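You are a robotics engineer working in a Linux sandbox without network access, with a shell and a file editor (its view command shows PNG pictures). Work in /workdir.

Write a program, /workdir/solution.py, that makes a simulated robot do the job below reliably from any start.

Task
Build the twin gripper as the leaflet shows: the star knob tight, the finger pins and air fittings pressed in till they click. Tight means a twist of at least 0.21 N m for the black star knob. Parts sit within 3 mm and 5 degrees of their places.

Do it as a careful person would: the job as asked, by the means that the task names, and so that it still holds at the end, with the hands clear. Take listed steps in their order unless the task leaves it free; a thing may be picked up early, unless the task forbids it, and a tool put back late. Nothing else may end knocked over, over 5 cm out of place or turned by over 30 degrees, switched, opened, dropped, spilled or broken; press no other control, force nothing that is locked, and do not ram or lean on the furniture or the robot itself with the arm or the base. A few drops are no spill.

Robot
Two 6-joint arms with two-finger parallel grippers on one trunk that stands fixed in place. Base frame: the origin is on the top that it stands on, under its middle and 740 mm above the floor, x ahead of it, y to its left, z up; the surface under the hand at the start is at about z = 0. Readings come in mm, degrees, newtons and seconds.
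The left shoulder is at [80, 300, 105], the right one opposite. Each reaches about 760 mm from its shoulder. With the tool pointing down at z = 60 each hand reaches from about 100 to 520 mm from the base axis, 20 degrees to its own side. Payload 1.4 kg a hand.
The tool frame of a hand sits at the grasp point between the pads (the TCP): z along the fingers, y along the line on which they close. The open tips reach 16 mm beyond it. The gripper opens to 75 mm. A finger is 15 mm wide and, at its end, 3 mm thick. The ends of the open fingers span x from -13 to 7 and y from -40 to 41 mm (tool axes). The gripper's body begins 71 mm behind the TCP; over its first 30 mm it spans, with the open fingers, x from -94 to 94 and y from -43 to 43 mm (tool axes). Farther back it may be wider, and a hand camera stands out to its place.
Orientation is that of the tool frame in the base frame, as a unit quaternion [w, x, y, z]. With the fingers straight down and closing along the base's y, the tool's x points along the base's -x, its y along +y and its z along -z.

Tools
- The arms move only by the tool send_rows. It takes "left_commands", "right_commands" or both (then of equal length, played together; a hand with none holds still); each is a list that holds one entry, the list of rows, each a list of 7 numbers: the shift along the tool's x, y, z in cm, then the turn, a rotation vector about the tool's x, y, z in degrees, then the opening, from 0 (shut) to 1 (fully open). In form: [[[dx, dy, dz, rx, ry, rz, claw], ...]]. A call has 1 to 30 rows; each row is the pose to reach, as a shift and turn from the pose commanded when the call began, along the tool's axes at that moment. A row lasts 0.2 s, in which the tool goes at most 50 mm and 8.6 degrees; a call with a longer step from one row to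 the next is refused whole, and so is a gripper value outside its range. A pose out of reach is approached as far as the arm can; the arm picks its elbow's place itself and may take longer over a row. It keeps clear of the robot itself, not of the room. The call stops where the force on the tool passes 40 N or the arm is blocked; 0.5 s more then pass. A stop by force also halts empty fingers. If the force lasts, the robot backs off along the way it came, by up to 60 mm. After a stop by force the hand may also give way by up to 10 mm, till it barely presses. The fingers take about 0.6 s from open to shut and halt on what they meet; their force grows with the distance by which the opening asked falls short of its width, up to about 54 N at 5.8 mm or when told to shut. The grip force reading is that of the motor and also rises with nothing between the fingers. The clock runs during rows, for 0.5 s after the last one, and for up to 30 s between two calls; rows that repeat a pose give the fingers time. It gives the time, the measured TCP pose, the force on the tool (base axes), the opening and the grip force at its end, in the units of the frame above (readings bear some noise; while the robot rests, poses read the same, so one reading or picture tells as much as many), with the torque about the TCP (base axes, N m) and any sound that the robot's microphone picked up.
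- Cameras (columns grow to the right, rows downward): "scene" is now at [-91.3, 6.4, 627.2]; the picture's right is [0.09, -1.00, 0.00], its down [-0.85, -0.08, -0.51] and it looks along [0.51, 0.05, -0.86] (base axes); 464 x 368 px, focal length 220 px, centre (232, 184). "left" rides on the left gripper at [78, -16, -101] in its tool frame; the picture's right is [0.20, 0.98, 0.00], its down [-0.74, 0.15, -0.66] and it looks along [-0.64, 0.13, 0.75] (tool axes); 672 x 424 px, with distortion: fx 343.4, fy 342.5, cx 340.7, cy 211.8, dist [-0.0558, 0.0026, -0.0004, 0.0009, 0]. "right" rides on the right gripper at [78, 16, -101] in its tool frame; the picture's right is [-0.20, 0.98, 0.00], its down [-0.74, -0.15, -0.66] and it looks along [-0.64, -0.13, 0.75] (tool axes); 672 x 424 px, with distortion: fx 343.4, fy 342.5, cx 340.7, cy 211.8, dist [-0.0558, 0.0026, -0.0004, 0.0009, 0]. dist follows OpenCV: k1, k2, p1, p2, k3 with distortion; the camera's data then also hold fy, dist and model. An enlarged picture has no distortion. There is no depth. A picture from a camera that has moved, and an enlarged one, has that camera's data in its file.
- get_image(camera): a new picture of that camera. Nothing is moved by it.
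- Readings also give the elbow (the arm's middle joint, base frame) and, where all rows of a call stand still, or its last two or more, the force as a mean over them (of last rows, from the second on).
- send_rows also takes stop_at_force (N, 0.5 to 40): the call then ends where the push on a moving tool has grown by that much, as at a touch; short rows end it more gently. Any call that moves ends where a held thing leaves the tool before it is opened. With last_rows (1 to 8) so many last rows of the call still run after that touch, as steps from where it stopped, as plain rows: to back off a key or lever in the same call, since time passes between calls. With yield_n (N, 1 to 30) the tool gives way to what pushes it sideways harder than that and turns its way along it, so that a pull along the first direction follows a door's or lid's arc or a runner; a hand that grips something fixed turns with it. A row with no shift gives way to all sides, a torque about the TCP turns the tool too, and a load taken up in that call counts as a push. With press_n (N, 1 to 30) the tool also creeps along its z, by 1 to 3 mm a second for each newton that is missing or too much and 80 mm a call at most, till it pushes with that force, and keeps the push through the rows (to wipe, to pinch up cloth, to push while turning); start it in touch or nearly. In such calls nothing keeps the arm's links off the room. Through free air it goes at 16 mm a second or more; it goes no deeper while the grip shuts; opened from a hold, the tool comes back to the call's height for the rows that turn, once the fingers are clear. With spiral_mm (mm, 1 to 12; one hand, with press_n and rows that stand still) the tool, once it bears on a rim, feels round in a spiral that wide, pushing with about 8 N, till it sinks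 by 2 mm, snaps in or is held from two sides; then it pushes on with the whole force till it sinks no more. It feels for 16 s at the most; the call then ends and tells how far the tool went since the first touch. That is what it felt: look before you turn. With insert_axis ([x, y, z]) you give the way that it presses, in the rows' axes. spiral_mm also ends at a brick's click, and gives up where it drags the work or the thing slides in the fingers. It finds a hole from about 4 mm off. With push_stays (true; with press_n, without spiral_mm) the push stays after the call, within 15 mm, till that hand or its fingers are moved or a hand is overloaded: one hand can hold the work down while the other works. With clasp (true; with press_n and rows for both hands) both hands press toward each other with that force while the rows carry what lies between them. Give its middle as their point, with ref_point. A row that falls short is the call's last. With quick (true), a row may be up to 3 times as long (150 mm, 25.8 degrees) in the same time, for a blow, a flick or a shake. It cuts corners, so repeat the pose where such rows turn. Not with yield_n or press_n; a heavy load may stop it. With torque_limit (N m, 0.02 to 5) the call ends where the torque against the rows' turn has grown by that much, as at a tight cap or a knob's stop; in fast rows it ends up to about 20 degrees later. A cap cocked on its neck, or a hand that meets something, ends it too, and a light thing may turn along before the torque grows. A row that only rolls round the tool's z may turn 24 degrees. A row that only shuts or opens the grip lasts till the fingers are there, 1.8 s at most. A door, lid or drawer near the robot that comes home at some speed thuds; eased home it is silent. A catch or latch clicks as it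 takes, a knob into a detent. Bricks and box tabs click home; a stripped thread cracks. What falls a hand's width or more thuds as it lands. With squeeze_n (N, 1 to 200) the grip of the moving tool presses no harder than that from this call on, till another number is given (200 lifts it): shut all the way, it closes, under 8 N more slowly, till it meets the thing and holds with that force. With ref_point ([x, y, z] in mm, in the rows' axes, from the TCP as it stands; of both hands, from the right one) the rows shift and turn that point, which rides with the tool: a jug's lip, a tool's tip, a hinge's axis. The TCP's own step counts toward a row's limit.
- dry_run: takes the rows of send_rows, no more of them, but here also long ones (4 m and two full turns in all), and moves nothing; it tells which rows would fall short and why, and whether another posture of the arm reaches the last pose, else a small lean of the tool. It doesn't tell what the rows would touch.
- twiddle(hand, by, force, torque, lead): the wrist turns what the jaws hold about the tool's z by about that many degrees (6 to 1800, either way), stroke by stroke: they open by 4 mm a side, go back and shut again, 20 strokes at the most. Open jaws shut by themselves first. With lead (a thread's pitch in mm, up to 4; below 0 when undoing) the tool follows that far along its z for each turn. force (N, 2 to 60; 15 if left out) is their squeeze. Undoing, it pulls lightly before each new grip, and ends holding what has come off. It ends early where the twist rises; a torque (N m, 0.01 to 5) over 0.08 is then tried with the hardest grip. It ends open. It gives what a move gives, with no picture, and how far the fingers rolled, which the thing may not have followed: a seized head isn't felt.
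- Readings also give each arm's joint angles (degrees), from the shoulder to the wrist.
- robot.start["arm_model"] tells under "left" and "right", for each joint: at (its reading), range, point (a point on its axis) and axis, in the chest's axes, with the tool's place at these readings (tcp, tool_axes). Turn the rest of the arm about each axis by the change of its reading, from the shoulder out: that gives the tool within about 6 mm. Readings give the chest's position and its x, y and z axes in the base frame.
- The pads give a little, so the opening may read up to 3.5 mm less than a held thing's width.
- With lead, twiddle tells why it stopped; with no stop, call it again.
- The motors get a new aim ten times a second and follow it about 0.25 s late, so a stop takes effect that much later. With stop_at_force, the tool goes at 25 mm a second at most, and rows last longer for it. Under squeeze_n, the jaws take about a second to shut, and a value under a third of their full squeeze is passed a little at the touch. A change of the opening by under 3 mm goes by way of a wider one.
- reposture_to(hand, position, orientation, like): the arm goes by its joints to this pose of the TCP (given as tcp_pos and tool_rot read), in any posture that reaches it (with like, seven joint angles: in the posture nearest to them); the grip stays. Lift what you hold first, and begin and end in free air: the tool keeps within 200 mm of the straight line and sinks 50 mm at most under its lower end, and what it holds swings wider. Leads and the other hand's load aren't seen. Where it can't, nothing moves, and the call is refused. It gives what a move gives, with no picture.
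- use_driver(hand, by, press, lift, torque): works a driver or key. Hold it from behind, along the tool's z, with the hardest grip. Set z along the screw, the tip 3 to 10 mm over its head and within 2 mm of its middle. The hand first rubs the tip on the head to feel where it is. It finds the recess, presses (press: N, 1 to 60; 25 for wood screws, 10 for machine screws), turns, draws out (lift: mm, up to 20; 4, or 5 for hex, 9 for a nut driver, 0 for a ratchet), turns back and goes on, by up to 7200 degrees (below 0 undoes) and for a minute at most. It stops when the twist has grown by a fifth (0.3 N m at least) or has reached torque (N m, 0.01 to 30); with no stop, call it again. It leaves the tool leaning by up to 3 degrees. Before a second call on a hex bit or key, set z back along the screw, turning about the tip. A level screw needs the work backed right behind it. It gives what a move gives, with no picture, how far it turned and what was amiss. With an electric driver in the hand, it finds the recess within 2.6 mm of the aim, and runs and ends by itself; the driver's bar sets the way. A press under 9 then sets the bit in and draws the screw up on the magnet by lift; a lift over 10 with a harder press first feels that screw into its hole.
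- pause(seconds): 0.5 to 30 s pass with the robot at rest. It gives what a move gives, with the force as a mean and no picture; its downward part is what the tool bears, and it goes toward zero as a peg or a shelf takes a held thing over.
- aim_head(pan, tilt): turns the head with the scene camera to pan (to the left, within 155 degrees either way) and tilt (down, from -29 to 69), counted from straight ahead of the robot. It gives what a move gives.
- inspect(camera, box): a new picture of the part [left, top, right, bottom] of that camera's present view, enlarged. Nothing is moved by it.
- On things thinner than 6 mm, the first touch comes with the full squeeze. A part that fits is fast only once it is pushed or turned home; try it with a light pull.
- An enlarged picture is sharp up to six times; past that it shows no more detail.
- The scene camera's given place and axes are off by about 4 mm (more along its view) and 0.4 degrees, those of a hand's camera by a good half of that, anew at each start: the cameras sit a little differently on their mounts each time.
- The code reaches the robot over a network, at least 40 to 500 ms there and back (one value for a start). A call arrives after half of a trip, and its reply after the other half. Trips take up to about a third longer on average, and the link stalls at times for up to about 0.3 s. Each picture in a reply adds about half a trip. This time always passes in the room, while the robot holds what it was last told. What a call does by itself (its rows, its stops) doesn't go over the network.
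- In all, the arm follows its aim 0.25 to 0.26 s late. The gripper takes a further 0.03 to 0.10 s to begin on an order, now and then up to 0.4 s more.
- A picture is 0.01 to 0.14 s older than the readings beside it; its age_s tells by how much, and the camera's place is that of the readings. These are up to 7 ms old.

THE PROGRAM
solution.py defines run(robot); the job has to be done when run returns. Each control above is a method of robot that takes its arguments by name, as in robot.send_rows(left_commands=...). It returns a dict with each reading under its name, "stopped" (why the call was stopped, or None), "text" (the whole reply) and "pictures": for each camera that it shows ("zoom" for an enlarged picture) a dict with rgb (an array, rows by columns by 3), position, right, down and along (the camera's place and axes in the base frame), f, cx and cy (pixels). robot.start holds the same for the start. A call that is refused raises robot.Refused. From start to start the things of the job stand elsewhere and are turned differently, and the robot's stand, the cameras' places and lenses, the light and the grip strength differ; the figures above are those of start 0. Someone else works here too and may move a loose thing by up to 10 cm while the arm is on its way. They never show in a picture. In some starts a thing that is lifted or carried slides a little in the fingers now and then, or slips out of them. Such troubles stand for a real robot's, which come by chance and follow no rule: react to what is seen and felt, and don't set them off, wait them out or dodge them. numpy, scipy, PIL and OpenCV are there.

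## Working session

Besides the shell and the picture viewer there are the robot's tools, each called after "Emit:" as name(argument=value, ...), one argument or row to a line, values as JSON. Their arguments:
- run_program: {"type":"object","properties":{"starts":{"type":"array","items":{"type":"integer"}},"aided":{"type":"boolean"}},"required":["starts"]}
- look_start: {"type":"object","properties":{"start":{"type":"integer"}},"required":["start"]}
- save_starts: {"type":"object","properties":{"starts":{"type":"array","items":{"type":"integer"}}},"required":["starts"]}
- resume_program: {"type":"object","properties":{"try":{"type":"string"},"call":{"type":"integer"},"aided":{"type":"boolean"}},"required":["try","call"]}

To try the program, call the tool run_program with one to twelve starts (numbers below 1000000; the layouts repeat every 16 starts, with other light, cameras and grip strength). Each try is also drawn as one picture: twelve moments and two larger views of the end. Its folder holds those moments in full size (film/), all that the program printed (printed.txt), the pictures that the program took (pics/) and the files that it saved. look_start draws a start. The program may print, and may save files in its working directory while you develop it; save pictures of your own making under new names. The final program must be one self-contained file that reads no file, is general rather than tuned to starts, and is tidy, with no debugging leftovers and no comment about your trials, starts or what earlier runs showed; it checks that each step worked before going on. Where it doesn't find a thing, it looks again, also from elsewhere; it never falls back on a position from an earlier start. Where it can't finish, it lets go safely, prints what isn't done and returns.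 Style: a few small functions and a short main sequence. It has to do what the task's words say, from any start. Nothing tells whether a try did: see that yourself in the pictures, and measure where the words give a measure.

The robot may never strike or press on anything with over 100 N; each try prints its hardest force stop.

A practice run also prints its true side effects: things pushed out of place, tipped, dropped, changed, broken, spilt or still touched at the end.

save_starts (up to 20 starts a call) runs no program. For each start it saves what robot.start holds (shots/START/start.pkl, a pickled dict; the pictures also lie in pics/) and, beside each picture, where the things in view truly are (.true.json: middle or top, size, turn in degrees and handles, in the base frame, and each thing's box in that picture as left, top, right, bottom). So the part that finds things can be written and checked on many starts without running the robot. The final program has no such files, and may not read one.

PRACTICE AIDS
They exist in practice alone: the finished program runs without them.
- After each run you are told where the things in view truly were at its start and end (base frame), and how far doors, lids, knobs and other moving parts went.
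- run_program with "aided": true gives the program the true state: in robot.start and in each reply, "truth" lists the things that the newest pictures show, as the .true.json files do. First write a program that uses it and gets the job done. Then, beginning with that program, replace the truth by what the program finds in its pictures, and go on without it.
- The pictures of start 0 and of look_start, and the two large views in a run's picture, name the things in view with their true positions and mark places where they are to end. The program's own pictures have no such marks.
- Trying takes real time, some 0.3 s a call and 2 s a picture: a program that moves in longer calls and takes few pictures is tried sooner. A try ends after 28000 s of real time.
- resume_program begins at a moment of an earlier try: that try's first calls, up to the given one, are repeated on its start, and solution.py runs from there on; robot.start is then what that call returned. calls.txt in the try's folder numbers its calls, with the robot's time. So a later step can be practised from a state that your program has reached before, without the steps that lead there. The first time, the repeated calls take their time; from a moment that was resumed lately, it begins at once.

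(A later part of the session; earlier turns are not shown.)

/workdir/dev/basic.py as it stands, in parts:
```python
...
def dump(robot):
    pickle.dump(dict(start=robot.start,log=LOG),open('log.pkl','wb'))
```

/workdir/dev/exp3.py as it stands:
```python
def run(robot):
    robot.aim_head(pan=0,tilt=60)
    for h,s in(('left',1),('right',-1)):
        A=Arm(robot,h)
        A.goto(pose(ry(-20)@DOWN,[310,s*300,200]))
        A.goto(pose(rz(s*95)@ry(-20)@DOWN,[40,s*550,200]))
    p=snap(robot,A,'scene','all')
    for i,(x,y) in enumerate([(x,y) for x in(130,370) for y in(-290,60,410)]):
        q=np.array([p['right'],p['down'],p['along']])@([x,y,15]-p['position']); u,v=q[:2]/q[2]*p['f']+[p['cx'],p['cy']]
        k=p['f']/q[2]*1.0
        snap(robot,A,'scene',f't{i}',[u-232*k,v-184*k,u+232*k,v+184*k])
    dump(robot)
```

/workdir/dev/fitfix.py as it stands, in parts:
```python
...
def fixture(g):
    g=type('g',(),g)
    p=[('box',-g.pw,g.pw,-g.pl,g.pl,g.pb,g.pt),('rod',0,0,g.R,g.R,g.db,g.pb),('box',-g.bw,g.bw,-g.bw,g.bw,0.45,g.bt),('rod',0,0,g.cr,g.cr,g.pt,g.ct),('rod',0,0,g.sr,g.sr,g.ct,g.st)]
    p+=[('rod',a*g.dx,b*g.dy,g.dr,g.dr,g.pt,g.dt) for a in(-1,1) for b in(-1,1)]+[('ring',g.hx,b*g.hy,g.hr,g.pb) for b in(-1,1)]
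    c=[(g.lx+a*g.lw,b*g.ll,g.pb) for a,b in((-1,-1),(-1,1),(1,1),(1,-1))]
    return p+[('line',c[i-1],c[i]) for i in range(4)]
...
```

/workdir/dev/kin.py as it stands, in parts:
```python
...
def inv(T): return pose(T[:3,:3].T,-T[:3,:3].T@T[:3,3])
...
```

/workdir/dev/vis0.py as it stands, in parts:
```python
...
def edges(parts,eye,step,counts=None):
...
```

View /tmp/a.png

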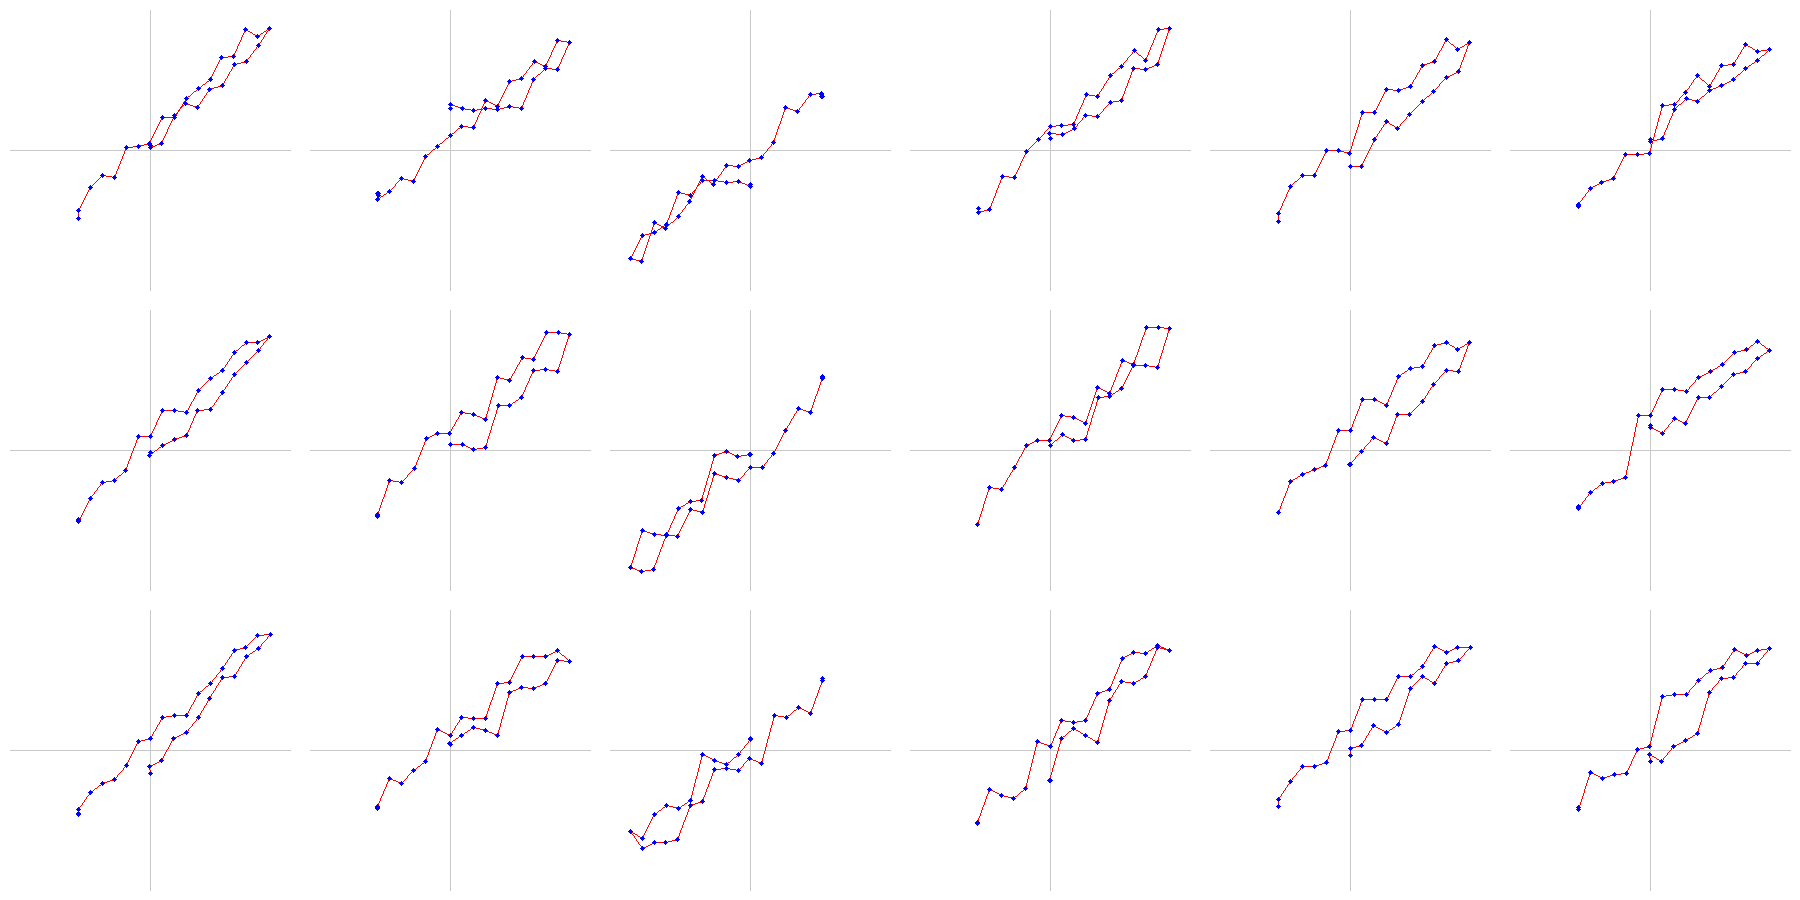

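```bash
mkdir -p /workdir/src && cd /workdir
cat > src/a_geo.py <<'E'
"""Builds the twin gripper on its fixture.

Things are found by fitting their shapes to the pictures. Lengths are in mm, angles in degrees
(joints in radians), and a pose is a 4 x 4 matrix in the base frame.
"""
import itertools
from dataclasses import dataclass
from functools import cached_property

import cv2
import numpy as np
from numpy.linalg import inv, norm
from scipy.spatial import ConvexHull, cKDTree
from scipy.spatial.transform import Rotation


class Trouble(Exception):
    """A step did not work out."""


# ---------------------------------------------------------------- poses

def pose(rotvec=(0, 0, 0), place=(0, 0, 0)):
    T = np.eye(4)
    T[:3, :3] = Rotation.from_rotvec(np.array(rotvec, float), degrees=True).as_matrix()
    T[:3, 3] = place
    return T


def shift(x=0, y=0, z=0):
    return pose(place=(x, y, z))


def turn(x=0, y=0, z=0):
    return pose((x, y, z))


def rotvec(T):
    return Rotation.from_matrix(T[..., :3, :3]).as_rotvec(degrees=True)


def move(T, points):
    return points @ T[:3, :3].T + T[:3, 3]


def unit(v):
    return v / (norm(v, axis=-1, keepdims=True) + 1e-12)


def between(A, B, share):
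    D = inv(A) @ B
    return A @ pose(share * rotvec(D), share * D[:3, 3])


def tilt(T):
    return np.degrees(np.arccos(np.clip(T[2, 2], -1, 1)))


# ---------------------------------------------------------------- shapes

class Solid:
    """A convex piece: its corners, face planes, and edges with the normals of their two faces."""

    def __init__(self, points, colour=None):
        self.points, self.colour = np.array(points, float), colour
        hull = ConvexHull(self.points)
        faces, self.triangles = hull.equations, self.points[hull.simplices]
        self.planes = faces[np.unique(faces.round(4), axis=0, return_index=True)[1]]
        self.edges = np.array([
            [*np.delete(self.triangles[i], k, 0), faces[i, :3], faces[j, :3]]
            for i, near in enumerate(hull.neighbors) for k, j in enumerate(near)
            if i < j and faces[i, :3] @ faces[j, :3] < 0.9999])


def circle(r, z, at=(0, 0), n=32):
    a = np.arange(n) * 2 * np.pi / n
    r *= 1 + 3.3 / n ** 2
    return np.c_[at[0] + r * np.cos(a), at[1] + r * np.sin(a), np.full(n, z)]


def rod(r, z, colour=None, at=(0, 0), n=32, chamfer=0):
    rings = [(r, z[0]), (r, z[1])] + [(r - chamfer, z[1] + chamfer)] * (chamfer > 0)
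    return Solid(np.vstack([circle(*ring, at, n) for ring in rings]), colour)


def box(x, y, z, colour=None, cut=0):
    x, y = ((-s, s) if np.isscalar(s) else s for s in (x, y))
    return Solid([(a - np.sign(a) * u, b - np.sign(b) * v, c) for a in x for b in y for c in z
                  for u, v in {(0, cut), (cut, 0)}], colour)


def mark(points, normal=(0, 0, 1)):
    """A closed line drawn on a face, such as the rim of a hole."""
    return np.array([[points[i - 1], points[i], normal, normal] for i in range(len(points))], float)


class Shape:
    """Convex solids, listed from the bottom up, and marks on them."""

    def __init__(self, solids, marks=()):
        self.solids, self.marks = list(solids), list(marks)
        self.edges = np.vstack([s.edges for s in self.solids] + self.marks)
        bend = (self.edges[:, 2] * self.edges[:, 3]).sum(1)
        self.sharp = (bend < 0.85) | (bend > 0.99999)
        self.corners = np.vstack([s.points for s in self.solids])
        self.middle = (self.corners.min(0) + self.corners.max(0)) / 2

    @cached_property
    def skin(self):
        """Points all over the surface, some 3 mm apart."""
        points = []
        for a, b, c in np.vstack([s.triangles for s in self.solids]):
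            u, v = np.meshgrid(*(np.linspace(0, 1, int(norm(p - a) / 2.5) + 2) for p in (b, c)))
            inside = u + v <= 1.001
            points.append(a + np.outer(u[inside], b - a) + np.outer(v[inside], c - a))
        points = np.vstack(points)
        return points[np.unique(np.round(points / 3), axis=0, return_index=True)[1]]

    def hides(self, eye, points):
        """Tells for each point whether the shape is in the way of the eye."""
        hidden = np.zeros(len(points), bool)
        for solid in self.solids:
            normal, offset = solid.planes[:, :3].T, solid.planes[:, 3]
            slope = (eye - points) @ normal
            t = -(points @ normal + offset + 0.05) / np.where(abs(slope) < 1e-9, 1e-9, slope)
            hidden |= np.where(slope < 0, t, 0).max(1).clip(0) < np.where(slope >= 0, t, 1).min(1)
        return hidden

    def outline(self, eye, step):
        """Evenly spread points on the edges that the eye sees, and the edges' directions there."""
        p, q, a, b = self.edges.transpose(1, 0, 2)
        front_a, front_b = ((a * (eye - p)).sum(1) > 0), ((b * (eye - p)).sum(1) > 0)
        seen = (front_a != front_b) | (front_a & self.sharp)
        p, along = p[seen], (q - p)[seen]
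        ends = np.cumsum(norm(np.cross(along, unit(p - eye)), axis=1))
        at = np.arange(step / 2, ends[-1], step)
        i = np.searchsorted(ends, at)
        points = p[i] + ((ends[i] - at) / np.diff(ends, prepend=0)[i])[:, None] * along[i]
        free = ~self.hides(eye, points)
        return points[free], unit(along[i])[free]


BOTH = (-1, 1)
FIXTURE = Shape(
    [box(49.5, 49.5, (0.45, 8.1)), rod(54.75, (18.35, 32), n=64), box(20.7, 72.6, (32, 41.85)),
     rod(5.97, (41.85, 49.5)), rod(2.93, (49.5, 72.4), n=16)]
    + [rod(2.97, (41.85, 49.85), at=(11 * a, 55 * b), n=16) for a in BOTH for b in BOTH],
    [mark(circle(4.37, 32, (-37.05, 25 * s))) for s in BOTH]
    + [mark([(-44.34, -7.03, 32), (-44.34, 7.03, 32), (-37.26, 7.03, 32), (-37.26, -7.03, 32)])])
UNIT = Shape(
    [box((14.7, 25.6), 14.75, (1.2, 12.2), 'blue'), box(14.7, 19.7, (1.2, 39.9), 'blue', cut=1.9)]
    + [box(8.65, (2.7 * s, 19.1 * s), (39.9, 49.5)) for s in BOTH],
    [mark(circle(3.9, 49.5, (0, 11 * s))) for s in BOTH]
    + [mark([(-14.7, y * s, z) for y, z in ((6.65, 3.8), (9.3, 3.8), (9.3, 36), (6.65, 36))], (-1, 0, 0))
       for s in BOTH])
BAR = Shape([box(39, 11.93, (0.68, 11), 'red', cut=2.17)], [mark(circle(3.7, 11))])
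KNOB = Shape(
    [rod(7.7, (0, 8.8), 'black'), rod(13.8, (8.8, 18.85), 'black')]
    + [rod(4.7, (8.8, 18.75), 'black', at, 16) for at in circle(10.4, 0, n=7)],
    [mark(circle(6.18, 20)), mark(circle(3.27, 20))])
PIN = Shape([rod(3.5, (0.7, 9)), rod(6.44, (9, 12.1)), rod(6.45, (12.1, 35.45), 'orange', chamfer=1.52)])
FITTING = Shape([rod(4, (0, 9.1), 'brass'), rod(7, (9.1, 25.6), 'brass'), rod(6.45, (27.1, 30), 'blue')],
                [mark(circle(2.9, 30))])
E
cat > src/b_vis.py <<'E'


# ---------------------------------------------------------------- pictures

class View:
    """An undistorted picture with its camera's pose; blockers are (shape, pose) pairs that may hide things."""

    def __init__(self, picture, camera=None, blockers=()):
        self.rgb, self.f = picture['rgb'], picture['f']
        self.centre = np.array([picture['cx'], picture['cy']]) - 0.5
        self.size = np.array(self.rgb.shape[1::-1])
        self.camera = camera_pose(picture) if camera is None else camera
        self.eye, self.blockers = self.camera[:3, 3], list(blockers)
        self.smooth = cv2.GaussianBlur(self.rgb.astype(np.float32), (0, 0), 0.7)

    def pixel(self, points):
        p = (points - self.eye) @ self.camera[:3, :3]
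        return p[..., :2] / p[..., 2:].clip(1) * self.f + self.centre

    def ground(self, pixel, height):
        ray = self.camera[:3, :3] @ np.r_[(pixel - self.centre) / self.f, 1]
        return self.eye + ray * (height - self.eye[2]) / min(ray[2], -0.01)

    def sees(self, points, blockers=()):
        u = self.pixel(points)
        free = (u > 5).all(1) & (u < self.size - 7).all(1)
        for shape, T in [*self.blockers, *blockers]:
            free[free] = ~shape.hides(move(inv(T), self.eye), move(inv(T), points[free]))
        return free

    def outline(self, shape, T, blockers=(), spacing=4):
        """Points on the shape's visible edges, their pixels, and the edges' normals in the picture."""
        eye = move(inv(T), self.eye)
        points, along = shape.outline(eye, spacing * norm(eye) / self.f)
        points, ahead = move(T, points), move(T, points + 0.1 * along)
        free = self.sees(points, blockers)
        u = self.pixel(points[free])
        return points[free], u, unit(self.pixel(ahead[free]) - u) @ [[0, 1], [-1, 0]]

    @cached_property
    def edge_maps(self):
        """How much each place looks like an edge, for twelve directions, at half size."""
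        grey = cv2.GaussianBlur(np.sqrt(self.smooth + 10), (0, 0), 1.2)
        gx, gy = (cv2.Sobel(grey, cv2.CV_32F, *d, scale=1 / 8) for d in ((1, 0), (0, 1)))
        xx, xy, yy = ((a * b).mean(2) for a, b in ((gx, gx), (gx, gy), (gy, gy)))
        maps = []
        for a in np.arange(12) * np.pi / 6:
            m = cv2.blur((xx - yy) * np.cos(a) + 2 * xy * np.sin(a) - (xx + yy) / 2, (3, 3))
            m = np.sqrt(m.clip(0)).astype(np.float32)
            m = cv2.resize(m / (m + 0.05), None, fx=0.5, fy=0.5, interpolation=cv2.INTER_AREA)
            m = cv2.GaussianBlur(m, (0, 0), 0.8)
            maps.append(m - cv2.blur(m, (15, 15)))
        return np.array(maps)


def camera_pose(picture):
    axes = np.array([picture['right'], picture['down'], picture['along']]).T
    return pose(Rotation.from_matrix(axes).as_rotvec(degrees=True), picture['position'])


def slide(view, shape, T, reach, blockers=()):
    """Slides the shape's outline over the picture; gives the best score and the pixel shift for it."""
    _, u, normal = view.outline(shape, T, blockers, 5)
    r = int(reach / 2)
    bins = np.round(np.arctan2(normal[:, 1], normal[:, 0]) * 12 / np.pi).astype(int) % 12
    height, width = view.edge_maps.shape[1:]
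    score = np.zeros((2 * r + 1, 2 * r + 1), np.float32)
    for (x, y), k in zip(np.round((u - 0.5) / 2).astype(int), bins):
        x0, x1, y0, y1 = max(x - r, 0), min(x + r + 1, width), max(y - r, 0), min(y + r + 1, height)
        score[y0 - y + r:y1 - y + r, x0 - x + r:x1 - x + r] += view.edge_maps[k, y0:y1, x0:x1]
    y, x = np.unravel_index(score.argmax(), score.shape)
    return score.max() / (len(u) + 30), 2.0 * np.array([x - r, y - r])


def nearest_edges(view, u, normal, spread):
    """Offsets along the normals to the picture's nearest strong edges, and a weight for each."""
    steps = np.arange(-int(2.5 * spread + 2), int(2.5 * spread + 2) + 1)
    rays = u[:, None] + steps[None, :, None] * normal[:, None]
    side = (normal @ [[0, 1], [-1, 0]])[:, None]
    profile = sum(cv2.remap(view.smooth, (rays + a * side).astype(np.float32), None, cv2.INTER_LINEAR,
                            borderMode=cv2.BORDER_REPLICATE) for a in range(-2, 3)) / 5
    slope = np.sqrt(((profile[:, 2:] - profile[:, :-2]) ** 2).mean(2)) / 2
    a, b, c, steps = slope[:, :-2], slope[:, 1:-1], slope[:, 2:], steps[2:-2]
    score = np.where((b >= a) & (b > c), b / (b + 3) * np.exp(-0.5 * (steps / spread) ** 2), 0)
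    best = np.arange(len(u)), score.argmax(1)
    a, b, c = a[best], b[best], c[best]
    offset = steps[best[1]] + np.clip(0.5 * (a - c) / (a - 2 * b + c - 1e-6), -0.5, 0.5)
    return offset, np.where(score[best] > 0, (b / (b + 3)) ** 2, 0)


def fit(view, shape, T, doubt, frame=None, blockers=(), spreads=(4, 3, 2, 1.5, 1.2, 1, 1)):
    """Fits the shape's edges to the picture; gives its pose and the share of its edges that were found.

    doubt tells how far the pose may be off: three turns and three shifts, in the given frame.
    """
    frame = shift(*move(T, shape.middle)) if frame is None else frame
    held, x, prior = inv(frame) @ T, np.zeros(6), np.diag(0.5 / np.square(doubt))
    for spread in spreads:
        points, u, normal = view.outline(shape, T, blockers)
        if len(u) < 12:
            return T, 0
        offset, weight = nearest_edges(view, u, normal, spread)
        goal, points = u + normal * offset[:, None], move(inv(T), points)
        for _ in range(3):
            now = frame @ pose(x[:3], x[3:])
            p = move(inv(view.camera) @ T, points)
            miss = ((goal - view.pixel(move(T, points))) * normal).sum(1)
            g = np.c_[normal, -(normal * p[:, :2]).sum(1) / p[:, 2]] * view.f / p[:, 2:]
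            g = g @ view.camera[:3, :3].T @ now[:3, :3]
            J = np.c_[np.radians(np.cross(move(held, points), g)), g]
            w = weight / (1 + (miss / (0.6 * spread)) ** 2) ** 2
            x += np.linalg.solve(J.T @ (J * w[:, None]) + prior, J.T @ (w * miss) - prior @ x)
            T = frame @ pose(x[:3], x[3:]) @ held
    return T, np.mean((abs(miss) < 1) & (weight > 0.1))


def scan(view, shape, guesses, reach):
    """Finds a shape that stands on the table near one of the guesses, by its edges."""
    results = []
    for T in guesses:
        score, step = slide(view, shape, T, reach)
        middle = move(T, shape.middle)
        results.append((score, shift(*view.ground(view.pixel(middle) + step, middle[2]) - middle) @ T))
    fits = [fit(view, shape, T, (0.5, 0.5, 10, 10, 10, 6)) for _, T in sorted(results, key=lambda r: -r[0])[:4]]
    return max(fits, key=lambda f: slide(view, shape, f[0], 0)[0])
E
cat > dev/lib.py <<'E'
import glob,pickle,json,time
from PIL import Image
src=''.join(open(f).read() for f in sorted(glob.glob('/workdir/src/*.py')))
open('/tmp/all_src.py','w').write(src); exec(compile(src,'/tmp/all_src.py','exec'))
np.set_printoptions(linewidth=200,suppress=True,precision=2)
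def survey_log(s):
    L=pickle.load(open(glob.glob(f'/workdir/runs/00[89]_start{s}')[0]+'/log.pkl','rb')); return L['start'],{l['tag']:l['pic'] for l in L['log']}
def truth(s,all=False):
    T={}
    for st in (s%16,s%16+16):
      for f in glob.glob(f'/workdir/shots/{st}/pics/*.true.json'):
        for t in json.load(open(f))['things']:
            n=t['name']
            if all or any(k in n for k in('gripper unit','bar','knob','pin','fitting')): T[(n if all else n.split()[-1],tuple(t['centre'][:2]))]=t['yaw']
    return T
def draw(v,items,scale=2,gamma=.7,blockers=()):
    im=cv2.resize((255*(v.rgb/255)**gamma).astype(np.uint8),None,fx=scale,fy=scale,interpolation=cv2.INTER_CUBIC)
    for shape,T in items:
        for x,y in (v.outline(shape,T,blockers)[1]+.5)*scale-.5: cv2.circle(im,(int(x*16),int(y*16)),8,(0,255,0),-1,cv2.LINE_AA,4)
    return im
def save(ims,cols,out='/tmp/a.png'):
    h=max(i.shape[0] for i in ims); w=max(i.shape[1] for i in ims); M=np.zeros((h*((len(ims)+cols-1)//cols),w*cols,3),np.uint8)
    for k,i in enumerate(ims): M[k//cols*h:k//cols*h+i.shape[0],k%cols*w:k%cols*w+i.shape[1]]=i
    Image.fromarray(M).save(out)
def yaw(T): return np.degrees(np.arctan2(T[1,0],T[0,0]))
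E
cat > dev/t1.py <<'E'
exec(open('/workdir/dev/lib.py').read())
out={}
for s in range(16):
    st,P=survey_log(s); t=time.time()
    v=View(P['t4'])
    T,q=scan(v,FIXTURE,[shift(x,y)@turn(z=a) for x in(230,330) for y in range(-140,261,80) for a in(-12,-6,0,6,12)],60)
    v2=View(P['t1']); T2,q2=scan(v2,FIXTURE,[T],10)
    print(s,T[:3,3],round(yaw(T),1),round(q,2),round(slide(v,FIXTURE,T,0)[0],3),T2[:3,3],round(q2,2),round(time.time()-t,1)); out[s]=T
pickle.dump(out,open('/workdir/dev/fix16.pkl','wb'))
E
python3 dev/t1.py
```

```text
0 [285.57  70.25  -9.72] 0.3 0.85 0.247 [285.89  70.21 -10.05] 0.83 0.6
1 [236.94 168.58  -2.25] 0.1 0.86 0.277 [237.19 168.68  -2.74] 0.82 0.5
2 [283.88  73.71  -3.49] -0.1 0.87 0.268 [284.29  73.72  -4.06] 0.84 0.5
3 [280.48  20.32   0.01] -0.1 0.9 0.266 [281.33  20.23  -1.65] 0.86 0.5
4 [281.51 -29.32  -0.97] 0.4 0.89 0.244 [281.73 -29.24  -0.98] 0.88 0.5
5 [280.58  69.71  -4.98] 0.2 0.89 0.266 [280.72  69.71  -4.96] 0.87 0.5
6 [285.89  64.71  -6.52] 0.0 0.81 0.234 [286.28  64.7   -6.71] 0.82 0.5
7 [ 274.25 -131.25    3.35] -0.4 0.84 0.234 [ 274.5  -131.41    3.3 ] 0.85 0.5
8 [222.92  19.46  -2.93] 0.4 0.9 0.277 [222.75  19.48  -2.69] 0.9 0.5
9 [280.57  30.93  -3.74] 0.1 0.89 0.276 [281.2   31.06  -4.62] 0.86 0.4
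10 [282.29 118.85 -10.35] 0.2 0.85 0.266 [282.75 118.98 -10.97] 0.89 0.4
11 [265.58 171.09  -2.83] 0.4 0.8 0.238 [266.24 171.5   -3.8 ] 0.81 0.4
12 [286.68 120.68  -5.42] 0.3 0.88 0.25 [287.47 120.88  -6.34] 0.85 0.4
13 [276.32 -24.88   0.11] 0.2 0.89 0.275 [277.06 -24.95  -1.01] 0.87 0.5
14 [ 275.98 -124.     -5.23] -0.4 0.81 0.232 [ 276.16 -124.24   -5.22] 0.81 0.5
15 [285.86  17.65  -6.13] 0.0 0.85 0.267 [286.91  17.48  -7.31] 0.86 0.5
```

```bash
cd /workdir && cat > dev/t2.py <<'E'
exec(open('/workdir/dev/lib.py').read())
FX=pickle.load(open('/workdir/dev/fix16.pkl','rb'))
ims=[]
for s in (3,7,10):
    st,P=survey_log(s); F=FX[s]
    def V(t): return View(P[t],shift(z=-F[2,3])@camera_pose(P[t]))
    F0=shift(F[0,3],F[1,3])
    H1=Shape([box(18,76,(0,12),cut=3)],[mark(circle(3.8,12,(0,y))) for y in(-57,-19,19,57)])
    H2=Shape([box(18,42,(0,12),cut=3)],[mark(circle(4.3,12,(0,y))) for y in(-21,21)])
    v=V('t3' if F[1,3]<40 else 't4')
    A,q=scan(v,H1,[F0@shift(20,-200)],60); B,q2=scan(v,H2,[F0@shift(-80,-200)],60)
    print(s,(inv(F0)@A)[:3,3],(inv(F0)@B)[:3,3],q,q2)
    ims.append(draw(v,[(H1,A),(H2,B)])[200:])
    v=V('all'); Ls=[]
    LF=Shape([Solid([(x+d,y,z) for x,z in((0,0),(96,263)) for d in(0,3) for y in(-210,210)])])
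    for (n,(x,y)),a in truth(s,True).items():
        if n=='leaflet': Ls.append((LF,shift(x,y)@turn(z=a+90)@shift(-96))); print(x,y,a)
    ims.append(draw(v,Ls)[:536])
save(ims,2)
E
python3 dev/t2.py
```

```text
3 [  37.75 -203.23    4.48] [ -55.03 -187.52    1.68] 0.6875 0.7339449541284404
576.0 91.0 -87.0
549.0 -680.0 -90.0
449.0 740.0 -90.0
7 [  35.2  -205.37    8.82] [ -58.1  -186.65    7.24] 0.7793103448275862 0.7346938775510204
526.0 -94.0 -89.0
449.0 590.0 -90.0
10 [  43.27 -201.3    -0.34] [ -52.44 -182.8    -0.12] 0.7730061349693251 0.7272727272727273
592.0 61.0 -90.0
549.0 -580.0 -90.0
```

View /tmp/a.png

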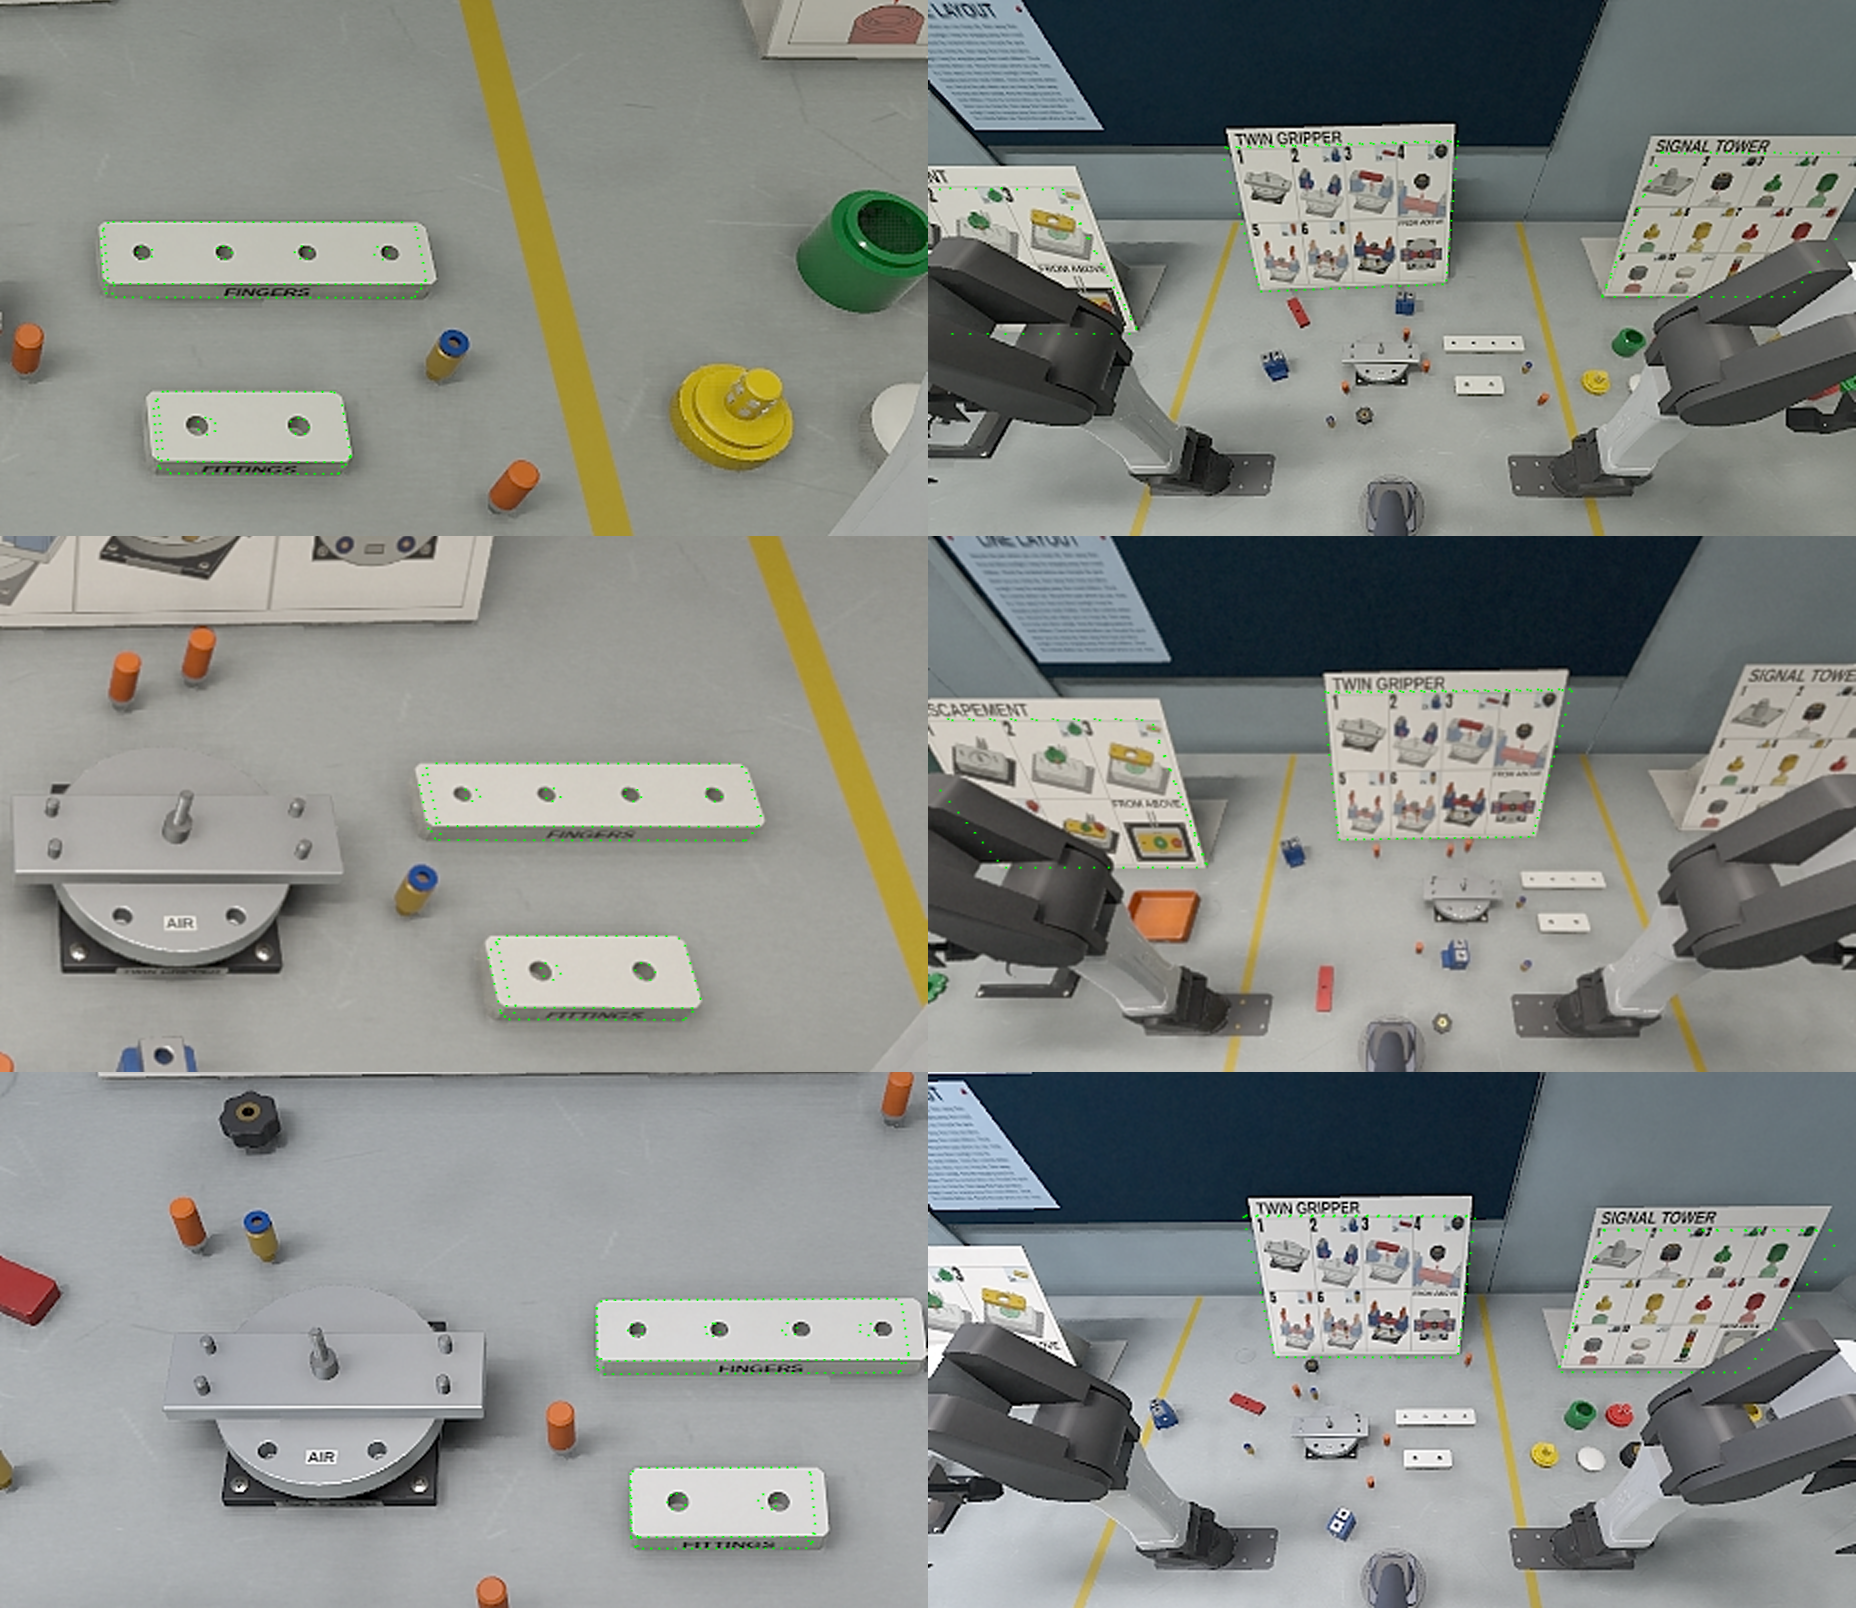

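```bash
cd /workdir && cat > dev/t2.py <<'E'
exec(open('/workdir/dev/lib.py').read())
FX=pickle.load(open('/workdir/dev/fix16.pkl','rb'))
D=[]
for s in range(16):
    st,P=survey_log(s); F=FX[s]
    V=lambda t:View(P[t],shift(z=-F[2,3])@camera_pose(P[t]))
    D.append((s,shift(F[0,3],F[1,3]),V('t3' if F[1,3]<40 else 't4'),V('all')))
def leaf(d,h): return Shape([Solid([(x+e,y,z) for x,z in((0,0),(d,h)) for e in(0,2) for y in(-210,210)])])
for d in(140,150,160,170):
    r=[]
    for s,F,v,va in D[:8]:
        (x,y),a=[(k[1],a) for k,a in truth(s,True).items() if k[0]=='leaflet' and abs(k[1][1])<300][0]
        T0=shift(x,y)@turn(z=a+90)@shift(-96); T,q=fit(va,leaf(d,263),T0,(.3,.3,3,8,8,3)); r.append(np.r_[q,(inv(T0)@T)[:3,3]])
    print(d,np.mean(r,0),np.std(r,0))
for l,h in((80,12),(80,14),(80,16),(80,18)):
    H1=Shape([box(17.5,l,(0,h),cut=3)],[mark(circle(3.9,h,(0,y))) for y in(-60,-20,20,60)])
    H2=Shape([box(17.5,45,(0,h),cut=3)],[mark(circle(4.4,h,(0,y))) for y in(-22.5,22.5)])
    r=[]
    for s,F,v,va in D:
        A,q=fit(v,H1,F@shift(40,-205),(.5,.5,3,8,8,6)); B,q2=fit(v,H2,F@shift(-55,-185),(.5,.5,3,8,8,6)); r.append(np.r_[q,(inv(F)@A)[:3,3],q2,(inv(F)@B)[:3,3]])
    print(l,h,np.median(r,0),np.std(r,0))
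E
python3 dev/t2.py
```

```text
140 [ 1.    3.94 -0.63  8.34] [0.   3.8  2.54 1.08]
150 [ 1.    2.51 -0.68  4.37] [0.   4.02 2.61 1.28]
160 [ 0.83 -4.02 -0.31  2.37] [0.05 3.34 2.74 2.43]
170 [ 0.83 -8.68 -0.51 -0.31] [0.08 2.72 2.64 2.07]
80 12 [   0.82   38.69 -204.5     5.51    0.84  -56.23 -184.82    5.02] [0.03 1.26 0.47 1.41 0.05 1.69 0.63 2.4 ]
80 14 [   0.87   38.46 -204.38    4.21    0.91  -56.23 -184.79    3.15] [0.05 1.38 0.54 1.51 0.04 1.69 0.7  2.26]
80 16 [   0.88   38.77 -204.34    1.73    0.88  -55.08 -185.22    0.68] [0.06 1.61 0.53 1.97 0.06 1.5  0.56 2.22]
80 18 [   0.76   38.39 -204.31    0.18    0.73  -56.26 -184.72   -0.18] [0.06 1.81 0.6  2.1  0.09 1.64 0.67 2.29]
```

```bash
cd /workdir && cat >> src/a_geo.py <<'E'
HOLDERS = [Shape([box(17.5, half, (0, 16), cut=3)], [mark(circle(4, 16, (0, y))) for y in holes])
           for half, holes in ((80, (-60, -20, 20, 60)), (45, (-22.5, 22.5)))]
LEAFLET = Shape([Solid([(x + d, 210 * s, z) for x, z in ((0, 0), (152, 263)) for d in (0, 2) for s in BOTH])])
E
cat > dev/t3.py <<'E'
exec(open('/workdir/dev/lib.py').read())
FX=pickle.load(open('/workdir/dev/fix16.pkl','rb'))
def flat(p):
    return p
ims=[]
for s in range(16):
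    st,P=survey_log(s); F=FX[s]; t=time.time()
    V=lambda p:View(p,shift(z=-F[2,3])@camera_pose(p))
    print(s,[(k[1][0]-96,k[1][1],a+90) for k,a in truth(s,True).items() if k[0]=='leaflet'],'dist' in st['pictures']['scene'])
    for v in (V(P['all']),V(st['pictures']['scene'])):
        r=[]
        for ys in (range(-720,-500,50),range(-200,300,50),range(520,800,50)):
            T,q=scan(v,LEAFLET,[shift(x,y)@turn(z=a) for x in(310,370,430,490) for y in ys for a in(-6,0,6)],12)
            r.append(f'({T[0,3]:.0f},{T[1,3]:.0f},{yaw(T):.0f}) {q:.2f} {slide(v,LEAFLET,T,0)[0]:.2f}')
        print('    ',' | '.join(r))
    ims.append(st['pictures']['scene']['rgb'])
save(ims[:8],4)
E
python3 dev/t3.py
```

```text
0 [(454.0, -56.0, -3.0), (453.0, -630.0, 0.0)] False
     (465,-632,0) 0.92 0.28 | (459,-50,-3) 0.99 0.38 | (376,807,2) 0.71 0.20
     (452,-475,-2) 0.49 0.14 | (461,-50,-3) 0.98 0.37 | (361,654,1) 0.43 0.13
1 [(407.0, 111.0, -1.0), (403.0, -530.0, 0.0)] False
     (415,-535,-1) 0.90 0.28 | (415,110,0) 1.00 0.37 | (373,518,2) 0.73 0.24
     (452,-699,-2) 0.50 0.10 | (420,111,-1) 0.88 0.28 | (418,708,-3) 0.63 0.15
2 [(465.0, -41.0, -7.0), (453.0, -630.0, 0.0)] False
     (455,-631,-1) 0.89 0.27 | (469,-27,-7) 1.00 0.38 | (367,803,1) 0.80 0.18
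     (550,-491,-7) 0.49 0.15 | (468,-28,-7) 1.00 0.36 | (365,815,-2) 0.75 0.17
3 [(480.0, 91.0, 3.0), (453.0, -680.0, 0.0), (353.0, 740.0, 0.0)] False
     (454,-683,-1) 0.82 0.23 | (481,85,3) 1.00 0.36 | (359,745,-0) 0.88 0.20
     (455,-692,1) 0.73 0.20 | (487,84,3) 0.89 0.32 | (368,646,3) 0.44 0.13
4 [(477.0, -102.0, 5.0), (353.0, 690.0, 0.0)] False
     (463,-733,0) 0.85 0.23 | (481,-108,4) 1.00 0.37 | (356,696,-0) 0.83 0.21
     (424,-705,-13) 0.32 0.14 | (483,-107,4) 0.93 0.33 | (355,688,3) 0.68 0.20
5 [(472.0, 140.0, 0.0), (453.0, -630.0, 0.0)] False
     (459,-632,-1) 0.90 0.28 | (471,140,1) 1.00 0.37 | (362,805,1) 0.72 0.19
     (420,-695,-11) 0.46 0.11 | (477,138,0) 0.83 0.27 | (359,839,-4) 0.71 0.20
6 [(474.0, 33.0, -4.0), (453.0, -630.0, 0.0)] False
     (460,-638,-1) 0.85 0.24 | (478,32,-3) 0.98 0.37 | (365,795,1) 0.78 0.18
     (462,-641,-1) 0.73 0.20 | (480,32,-3) 0.99 0.35 | (387,668,14) 0.50 0.14
7 [(430.0, -94.0, 1.0), (353.0, 590.0, 0.0)] False
     (445,-524,7) 0.54 0.17 | (423,-97,0) 0.98 0.37 | (353,593,-0) 0.76 0.24
     (358,-496,5) 0.47 0.13 | (429,-96,1) 0.90 0.33 | (355,594,1) 0.65 0.20
8 [(398.0, 72.0, -1.0), (403.0, -680.0, 0.0), (303.0, 740.0, 0.0)] False
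     (404,-683,1) 0.89 0.23 | (390,72,0) 1.00 0.38 | (364,487,1) 0.72 0.20
     (439,-597,-11) 0.34 0.10 | (395,70,-0) 0.84 0.31 | (303,785,-4) 0.74 0.14
9 [(489.0, 33.0, -3.0), (453.0, -680.0, 0.0), (353.0, 740.0, 0.0)] False
     (459,-673,-1) 0.88 0.26 | (489,49,-2) 1.00 0.37 | (362,761,-0) 0.79 0.22
     (450,-669,-1) 0.86 0.13 | (487,49,-3) 1.00 0.34 | (359,720,9) 0.50 0.16
10 [(496.0, 61.0, 0.0), (453.0, -580.0, 0.0)] False
     (459,-585,-1) 0.92 0.29 | (498,57,2) 0.99 0.35 | (412,457,2) 0.74 0.24
     (446,-584,-5) 0.53 0.11 | (505,56,1) 0.88 0.33 | (358,843,0) 0.91 0.26
11 [(465.0, 236.0, 5.0), (453.0, -530.0, 0.0)] False
     (444,-530,-0) 1.00 0.32 | (452,230,6) 1.00 0.35 | (387,635,4) 0.61 0.20
     (426,-699,-9) 0.34 0.14 | (452,228,6) 0.92 0.28 | (430,753,-9) 0.61 0.16
12 [(474.0, 137.0, 3.0), (453.0, -580.0, 0.0)] False
     (466,-585,-1) 0.90 0.27 | (481,133,4) 1.00 0.36 | (420,541,4) 0.59 0.19
     (455,-707,-3) 0.50 0.13 | (486,132,3) 0.84 0.28 | (364,854,1) 0.95 0.25
13 [(490.0, 35.0, 3.0), (353.0, 690.0, 0.0)] False
     (452,-729,-0) 0.88 0.25 | (484,36,2) 0.98 0.38 | (365,709,-0) 0.86 0.23
     (453,-742,-0) 0.72 0.16 | (487,36,2) 1.00 0.37 | (365,560,4) 0.57 0.13
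14 [(492.0, -102.0, -2.0), (353.0, 590.0, 0.0)] False
     (280,-711,1) 0.57 0.17 | (487,-91,-3) 0.99 0.40 | (369,608,-1) 0.84 0.26
     (450,-745,0) 0.74 0.10 | (493,-89,-3) 0.87 0.35 | (355,600,0) 0.79 0.18
15 [(470.0, -81.0, 0.0), (453.0, -680.0, 0.0), (353.0, 740.0, 0.0)] False
     (464,-686,0) 0.89 0.27 | (475,-83,-1) 1.00 0.38 | (372,753,0) 0.93 0.22
     (462,-714,-6) 0.38 0.15 | (480,-82,0) 0.88 0.34 | (362,689,-6) 0.59 0.14
```

```bash
cd /workdir && cat > dev/t4.py <<'E'
exec(open('/workdir/dev/lib.py').read())
FX=pickle.load(open('/workdir/dev/fix16.pkl','rb'))
SH=dict(unit=UNIT,bar=BAR,knob=KNOB,pin=PIN,fitting=FITTING)
def paint(v,shape,T):
    m=np.zeros(v.rgb.shape[:2],np.uint8)
    for i,s in enumerate(shape.solids): cv2.fillConvexPoly(m,(cv2.convexHull(v.pixel(move(T,s.points)).astype(np.float32))*16).astype(np.int32),i+1,shift=4)
    return m
S={};err=[]
for s in range(16):
    st,P=survey_log(s); F=FX[s]
    VS=[View(P[f't{i}'],shift(z=-F[2,3])@camera_pose(P[f't{i}'])) for i in range(6)]
    for (n,(x,y)),a in truth(s).items():
        T=shift(x,y)@turn(z=a)@shift(-5.5*(n=='unit'))
        v=min(VS,key=lambda v:abs(v.pixel(T[:3,3])-v.centre).max())
        T1,q=scan(v,SH[n],[T],20)
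        if q<.6: continue
        err.append((s,*(T1-T)[:3,3]))
        m=paint(v,SH[n],T1); g=v.smooth/np.median(v.smooth.reshape(-1,3),0); hsv=cv2.cvtColor(g.astype(np.float32),cv2.COLOR_RGB2HSV)
        for c in {b.colour for b in SH[n].solids}-{None}:
            k=cv2.erode(np.isin(m,[i+1 for i,b in enumerate(SH[n].solids) if b.colour==c]).astype(np.uint8),np.ones((2,2)))>0
            h=hsv[k]; h[:,0]=(h[:,0]+60)%360-60; S.setdefault((n,c),[]).append(np.percentile(h,[15,50,85],axis=0))
for k,a in S.items():
    a=np.array(a); print(k,len(a),'lo',np.percentile(a[:,0],5,0),'med',np.percentile(a[:,1],[5,95],0).T.ravel(),'hi',np.percentile(a[:,2],95,0))
err=np.array(err); print([ (s,err[err[:,0]==s,1:].mean(0).round(1).tolist()) for s in range(16)]); print(np.mean([err[err[:,0]==s,1:].std(0) for s in range(16)],0))
E
python3 dev/t4.py
```

```text
('unit', 'blue') 7 lo [220.03   0.47   0.34] med [220.88 222.2    0.64   0.74   0.48   0.69] hi [223.79   0.8    0.88]
('knob', 'black') 4 lo [-26.34   0.02   0.17] med [  0.39 212.42   0.04   0.1    0.33   0.54] hi [263.62   0.41   0.73]
('bar', 'red') 3 lo [-0.78  0.63  0.55] med [0.06 1.03 0.72 0.76 1.02 1.22] hi [1.61 0.79 1.29]
('pin', 'orange') 8 lo [13.6   0.57  0.6 ] med [15.49 17.21  0.74  0.82  0.82  1.09] hi [18.39  0.85  1.55]
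('fitting', 'blue') 2 lo [34.56  0.22  0.54] med [223.61 225.56   0.55   0.62   0.71   0.82] hi [231.8    0.78   0.94]
('fitting', 'brass') 2 lo [37.    0.22  0.56] med [37.8  39.49  0.42  0.53  0.62  0.75] hi [40.52  0.63  0.78]
[(0, [4.6, -0.5, 0.2]), (1, [6.1, -1.8, 0.6]), (2, [5.1, 4.7, -1.5]), (3, [-0.6, -0.3, 3.0]), (4, [1.4, -0.4, 0.9]), (5, [2.5, -2.0, -1.0]), (6, [6.7, -4.5, -0.8]), (7, [nan, nan, nan]), (8, [-6.2, -1.5, -0.9]), (9, [1.5, 11.7, -0.9]), (10, [nan, nan, nan]), (11, [nan, nan, nan]), (12, [7.3, 0.5, -0.1]), (13, [nan, nan, nan]), (14, [-2.7, 5.5, -1.0]), (15, [nan, nan, nan])]
[nan nan nan]/workdir/dev/t4.py:24: RuntimeWarning: Mean of empty slice.
  err=np.array(err); print([ (s,err[err[:,0]==s,1:].mean(0).round(1).tolist()) for s in range(16)]); print(np.mean([err[err[:,0]==s,1:].std(0) for s in range(16)],0))
numpy/_core/_methods.py:136: RuntimeWarning: invalid value encountered in divide
  ret = um.true_divide(
numpy/_core/_methods.py:222: RuntimeWarning: Degrees of freedom <= 0 for slice
  ret = _var(a, axis=axis, dtype=dtype, out=out, ddof=ddof,
numpy/_core/_methods.py:180: RuntimeWarning: invalid value encountered in divide
  arrmean = um.true_divide(arrmean, div, out=arrmean,
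numpy/_core/_methods.py:211: RuntimeWarning: invalid value encountered in divide
  ret = um.true_divide(
```

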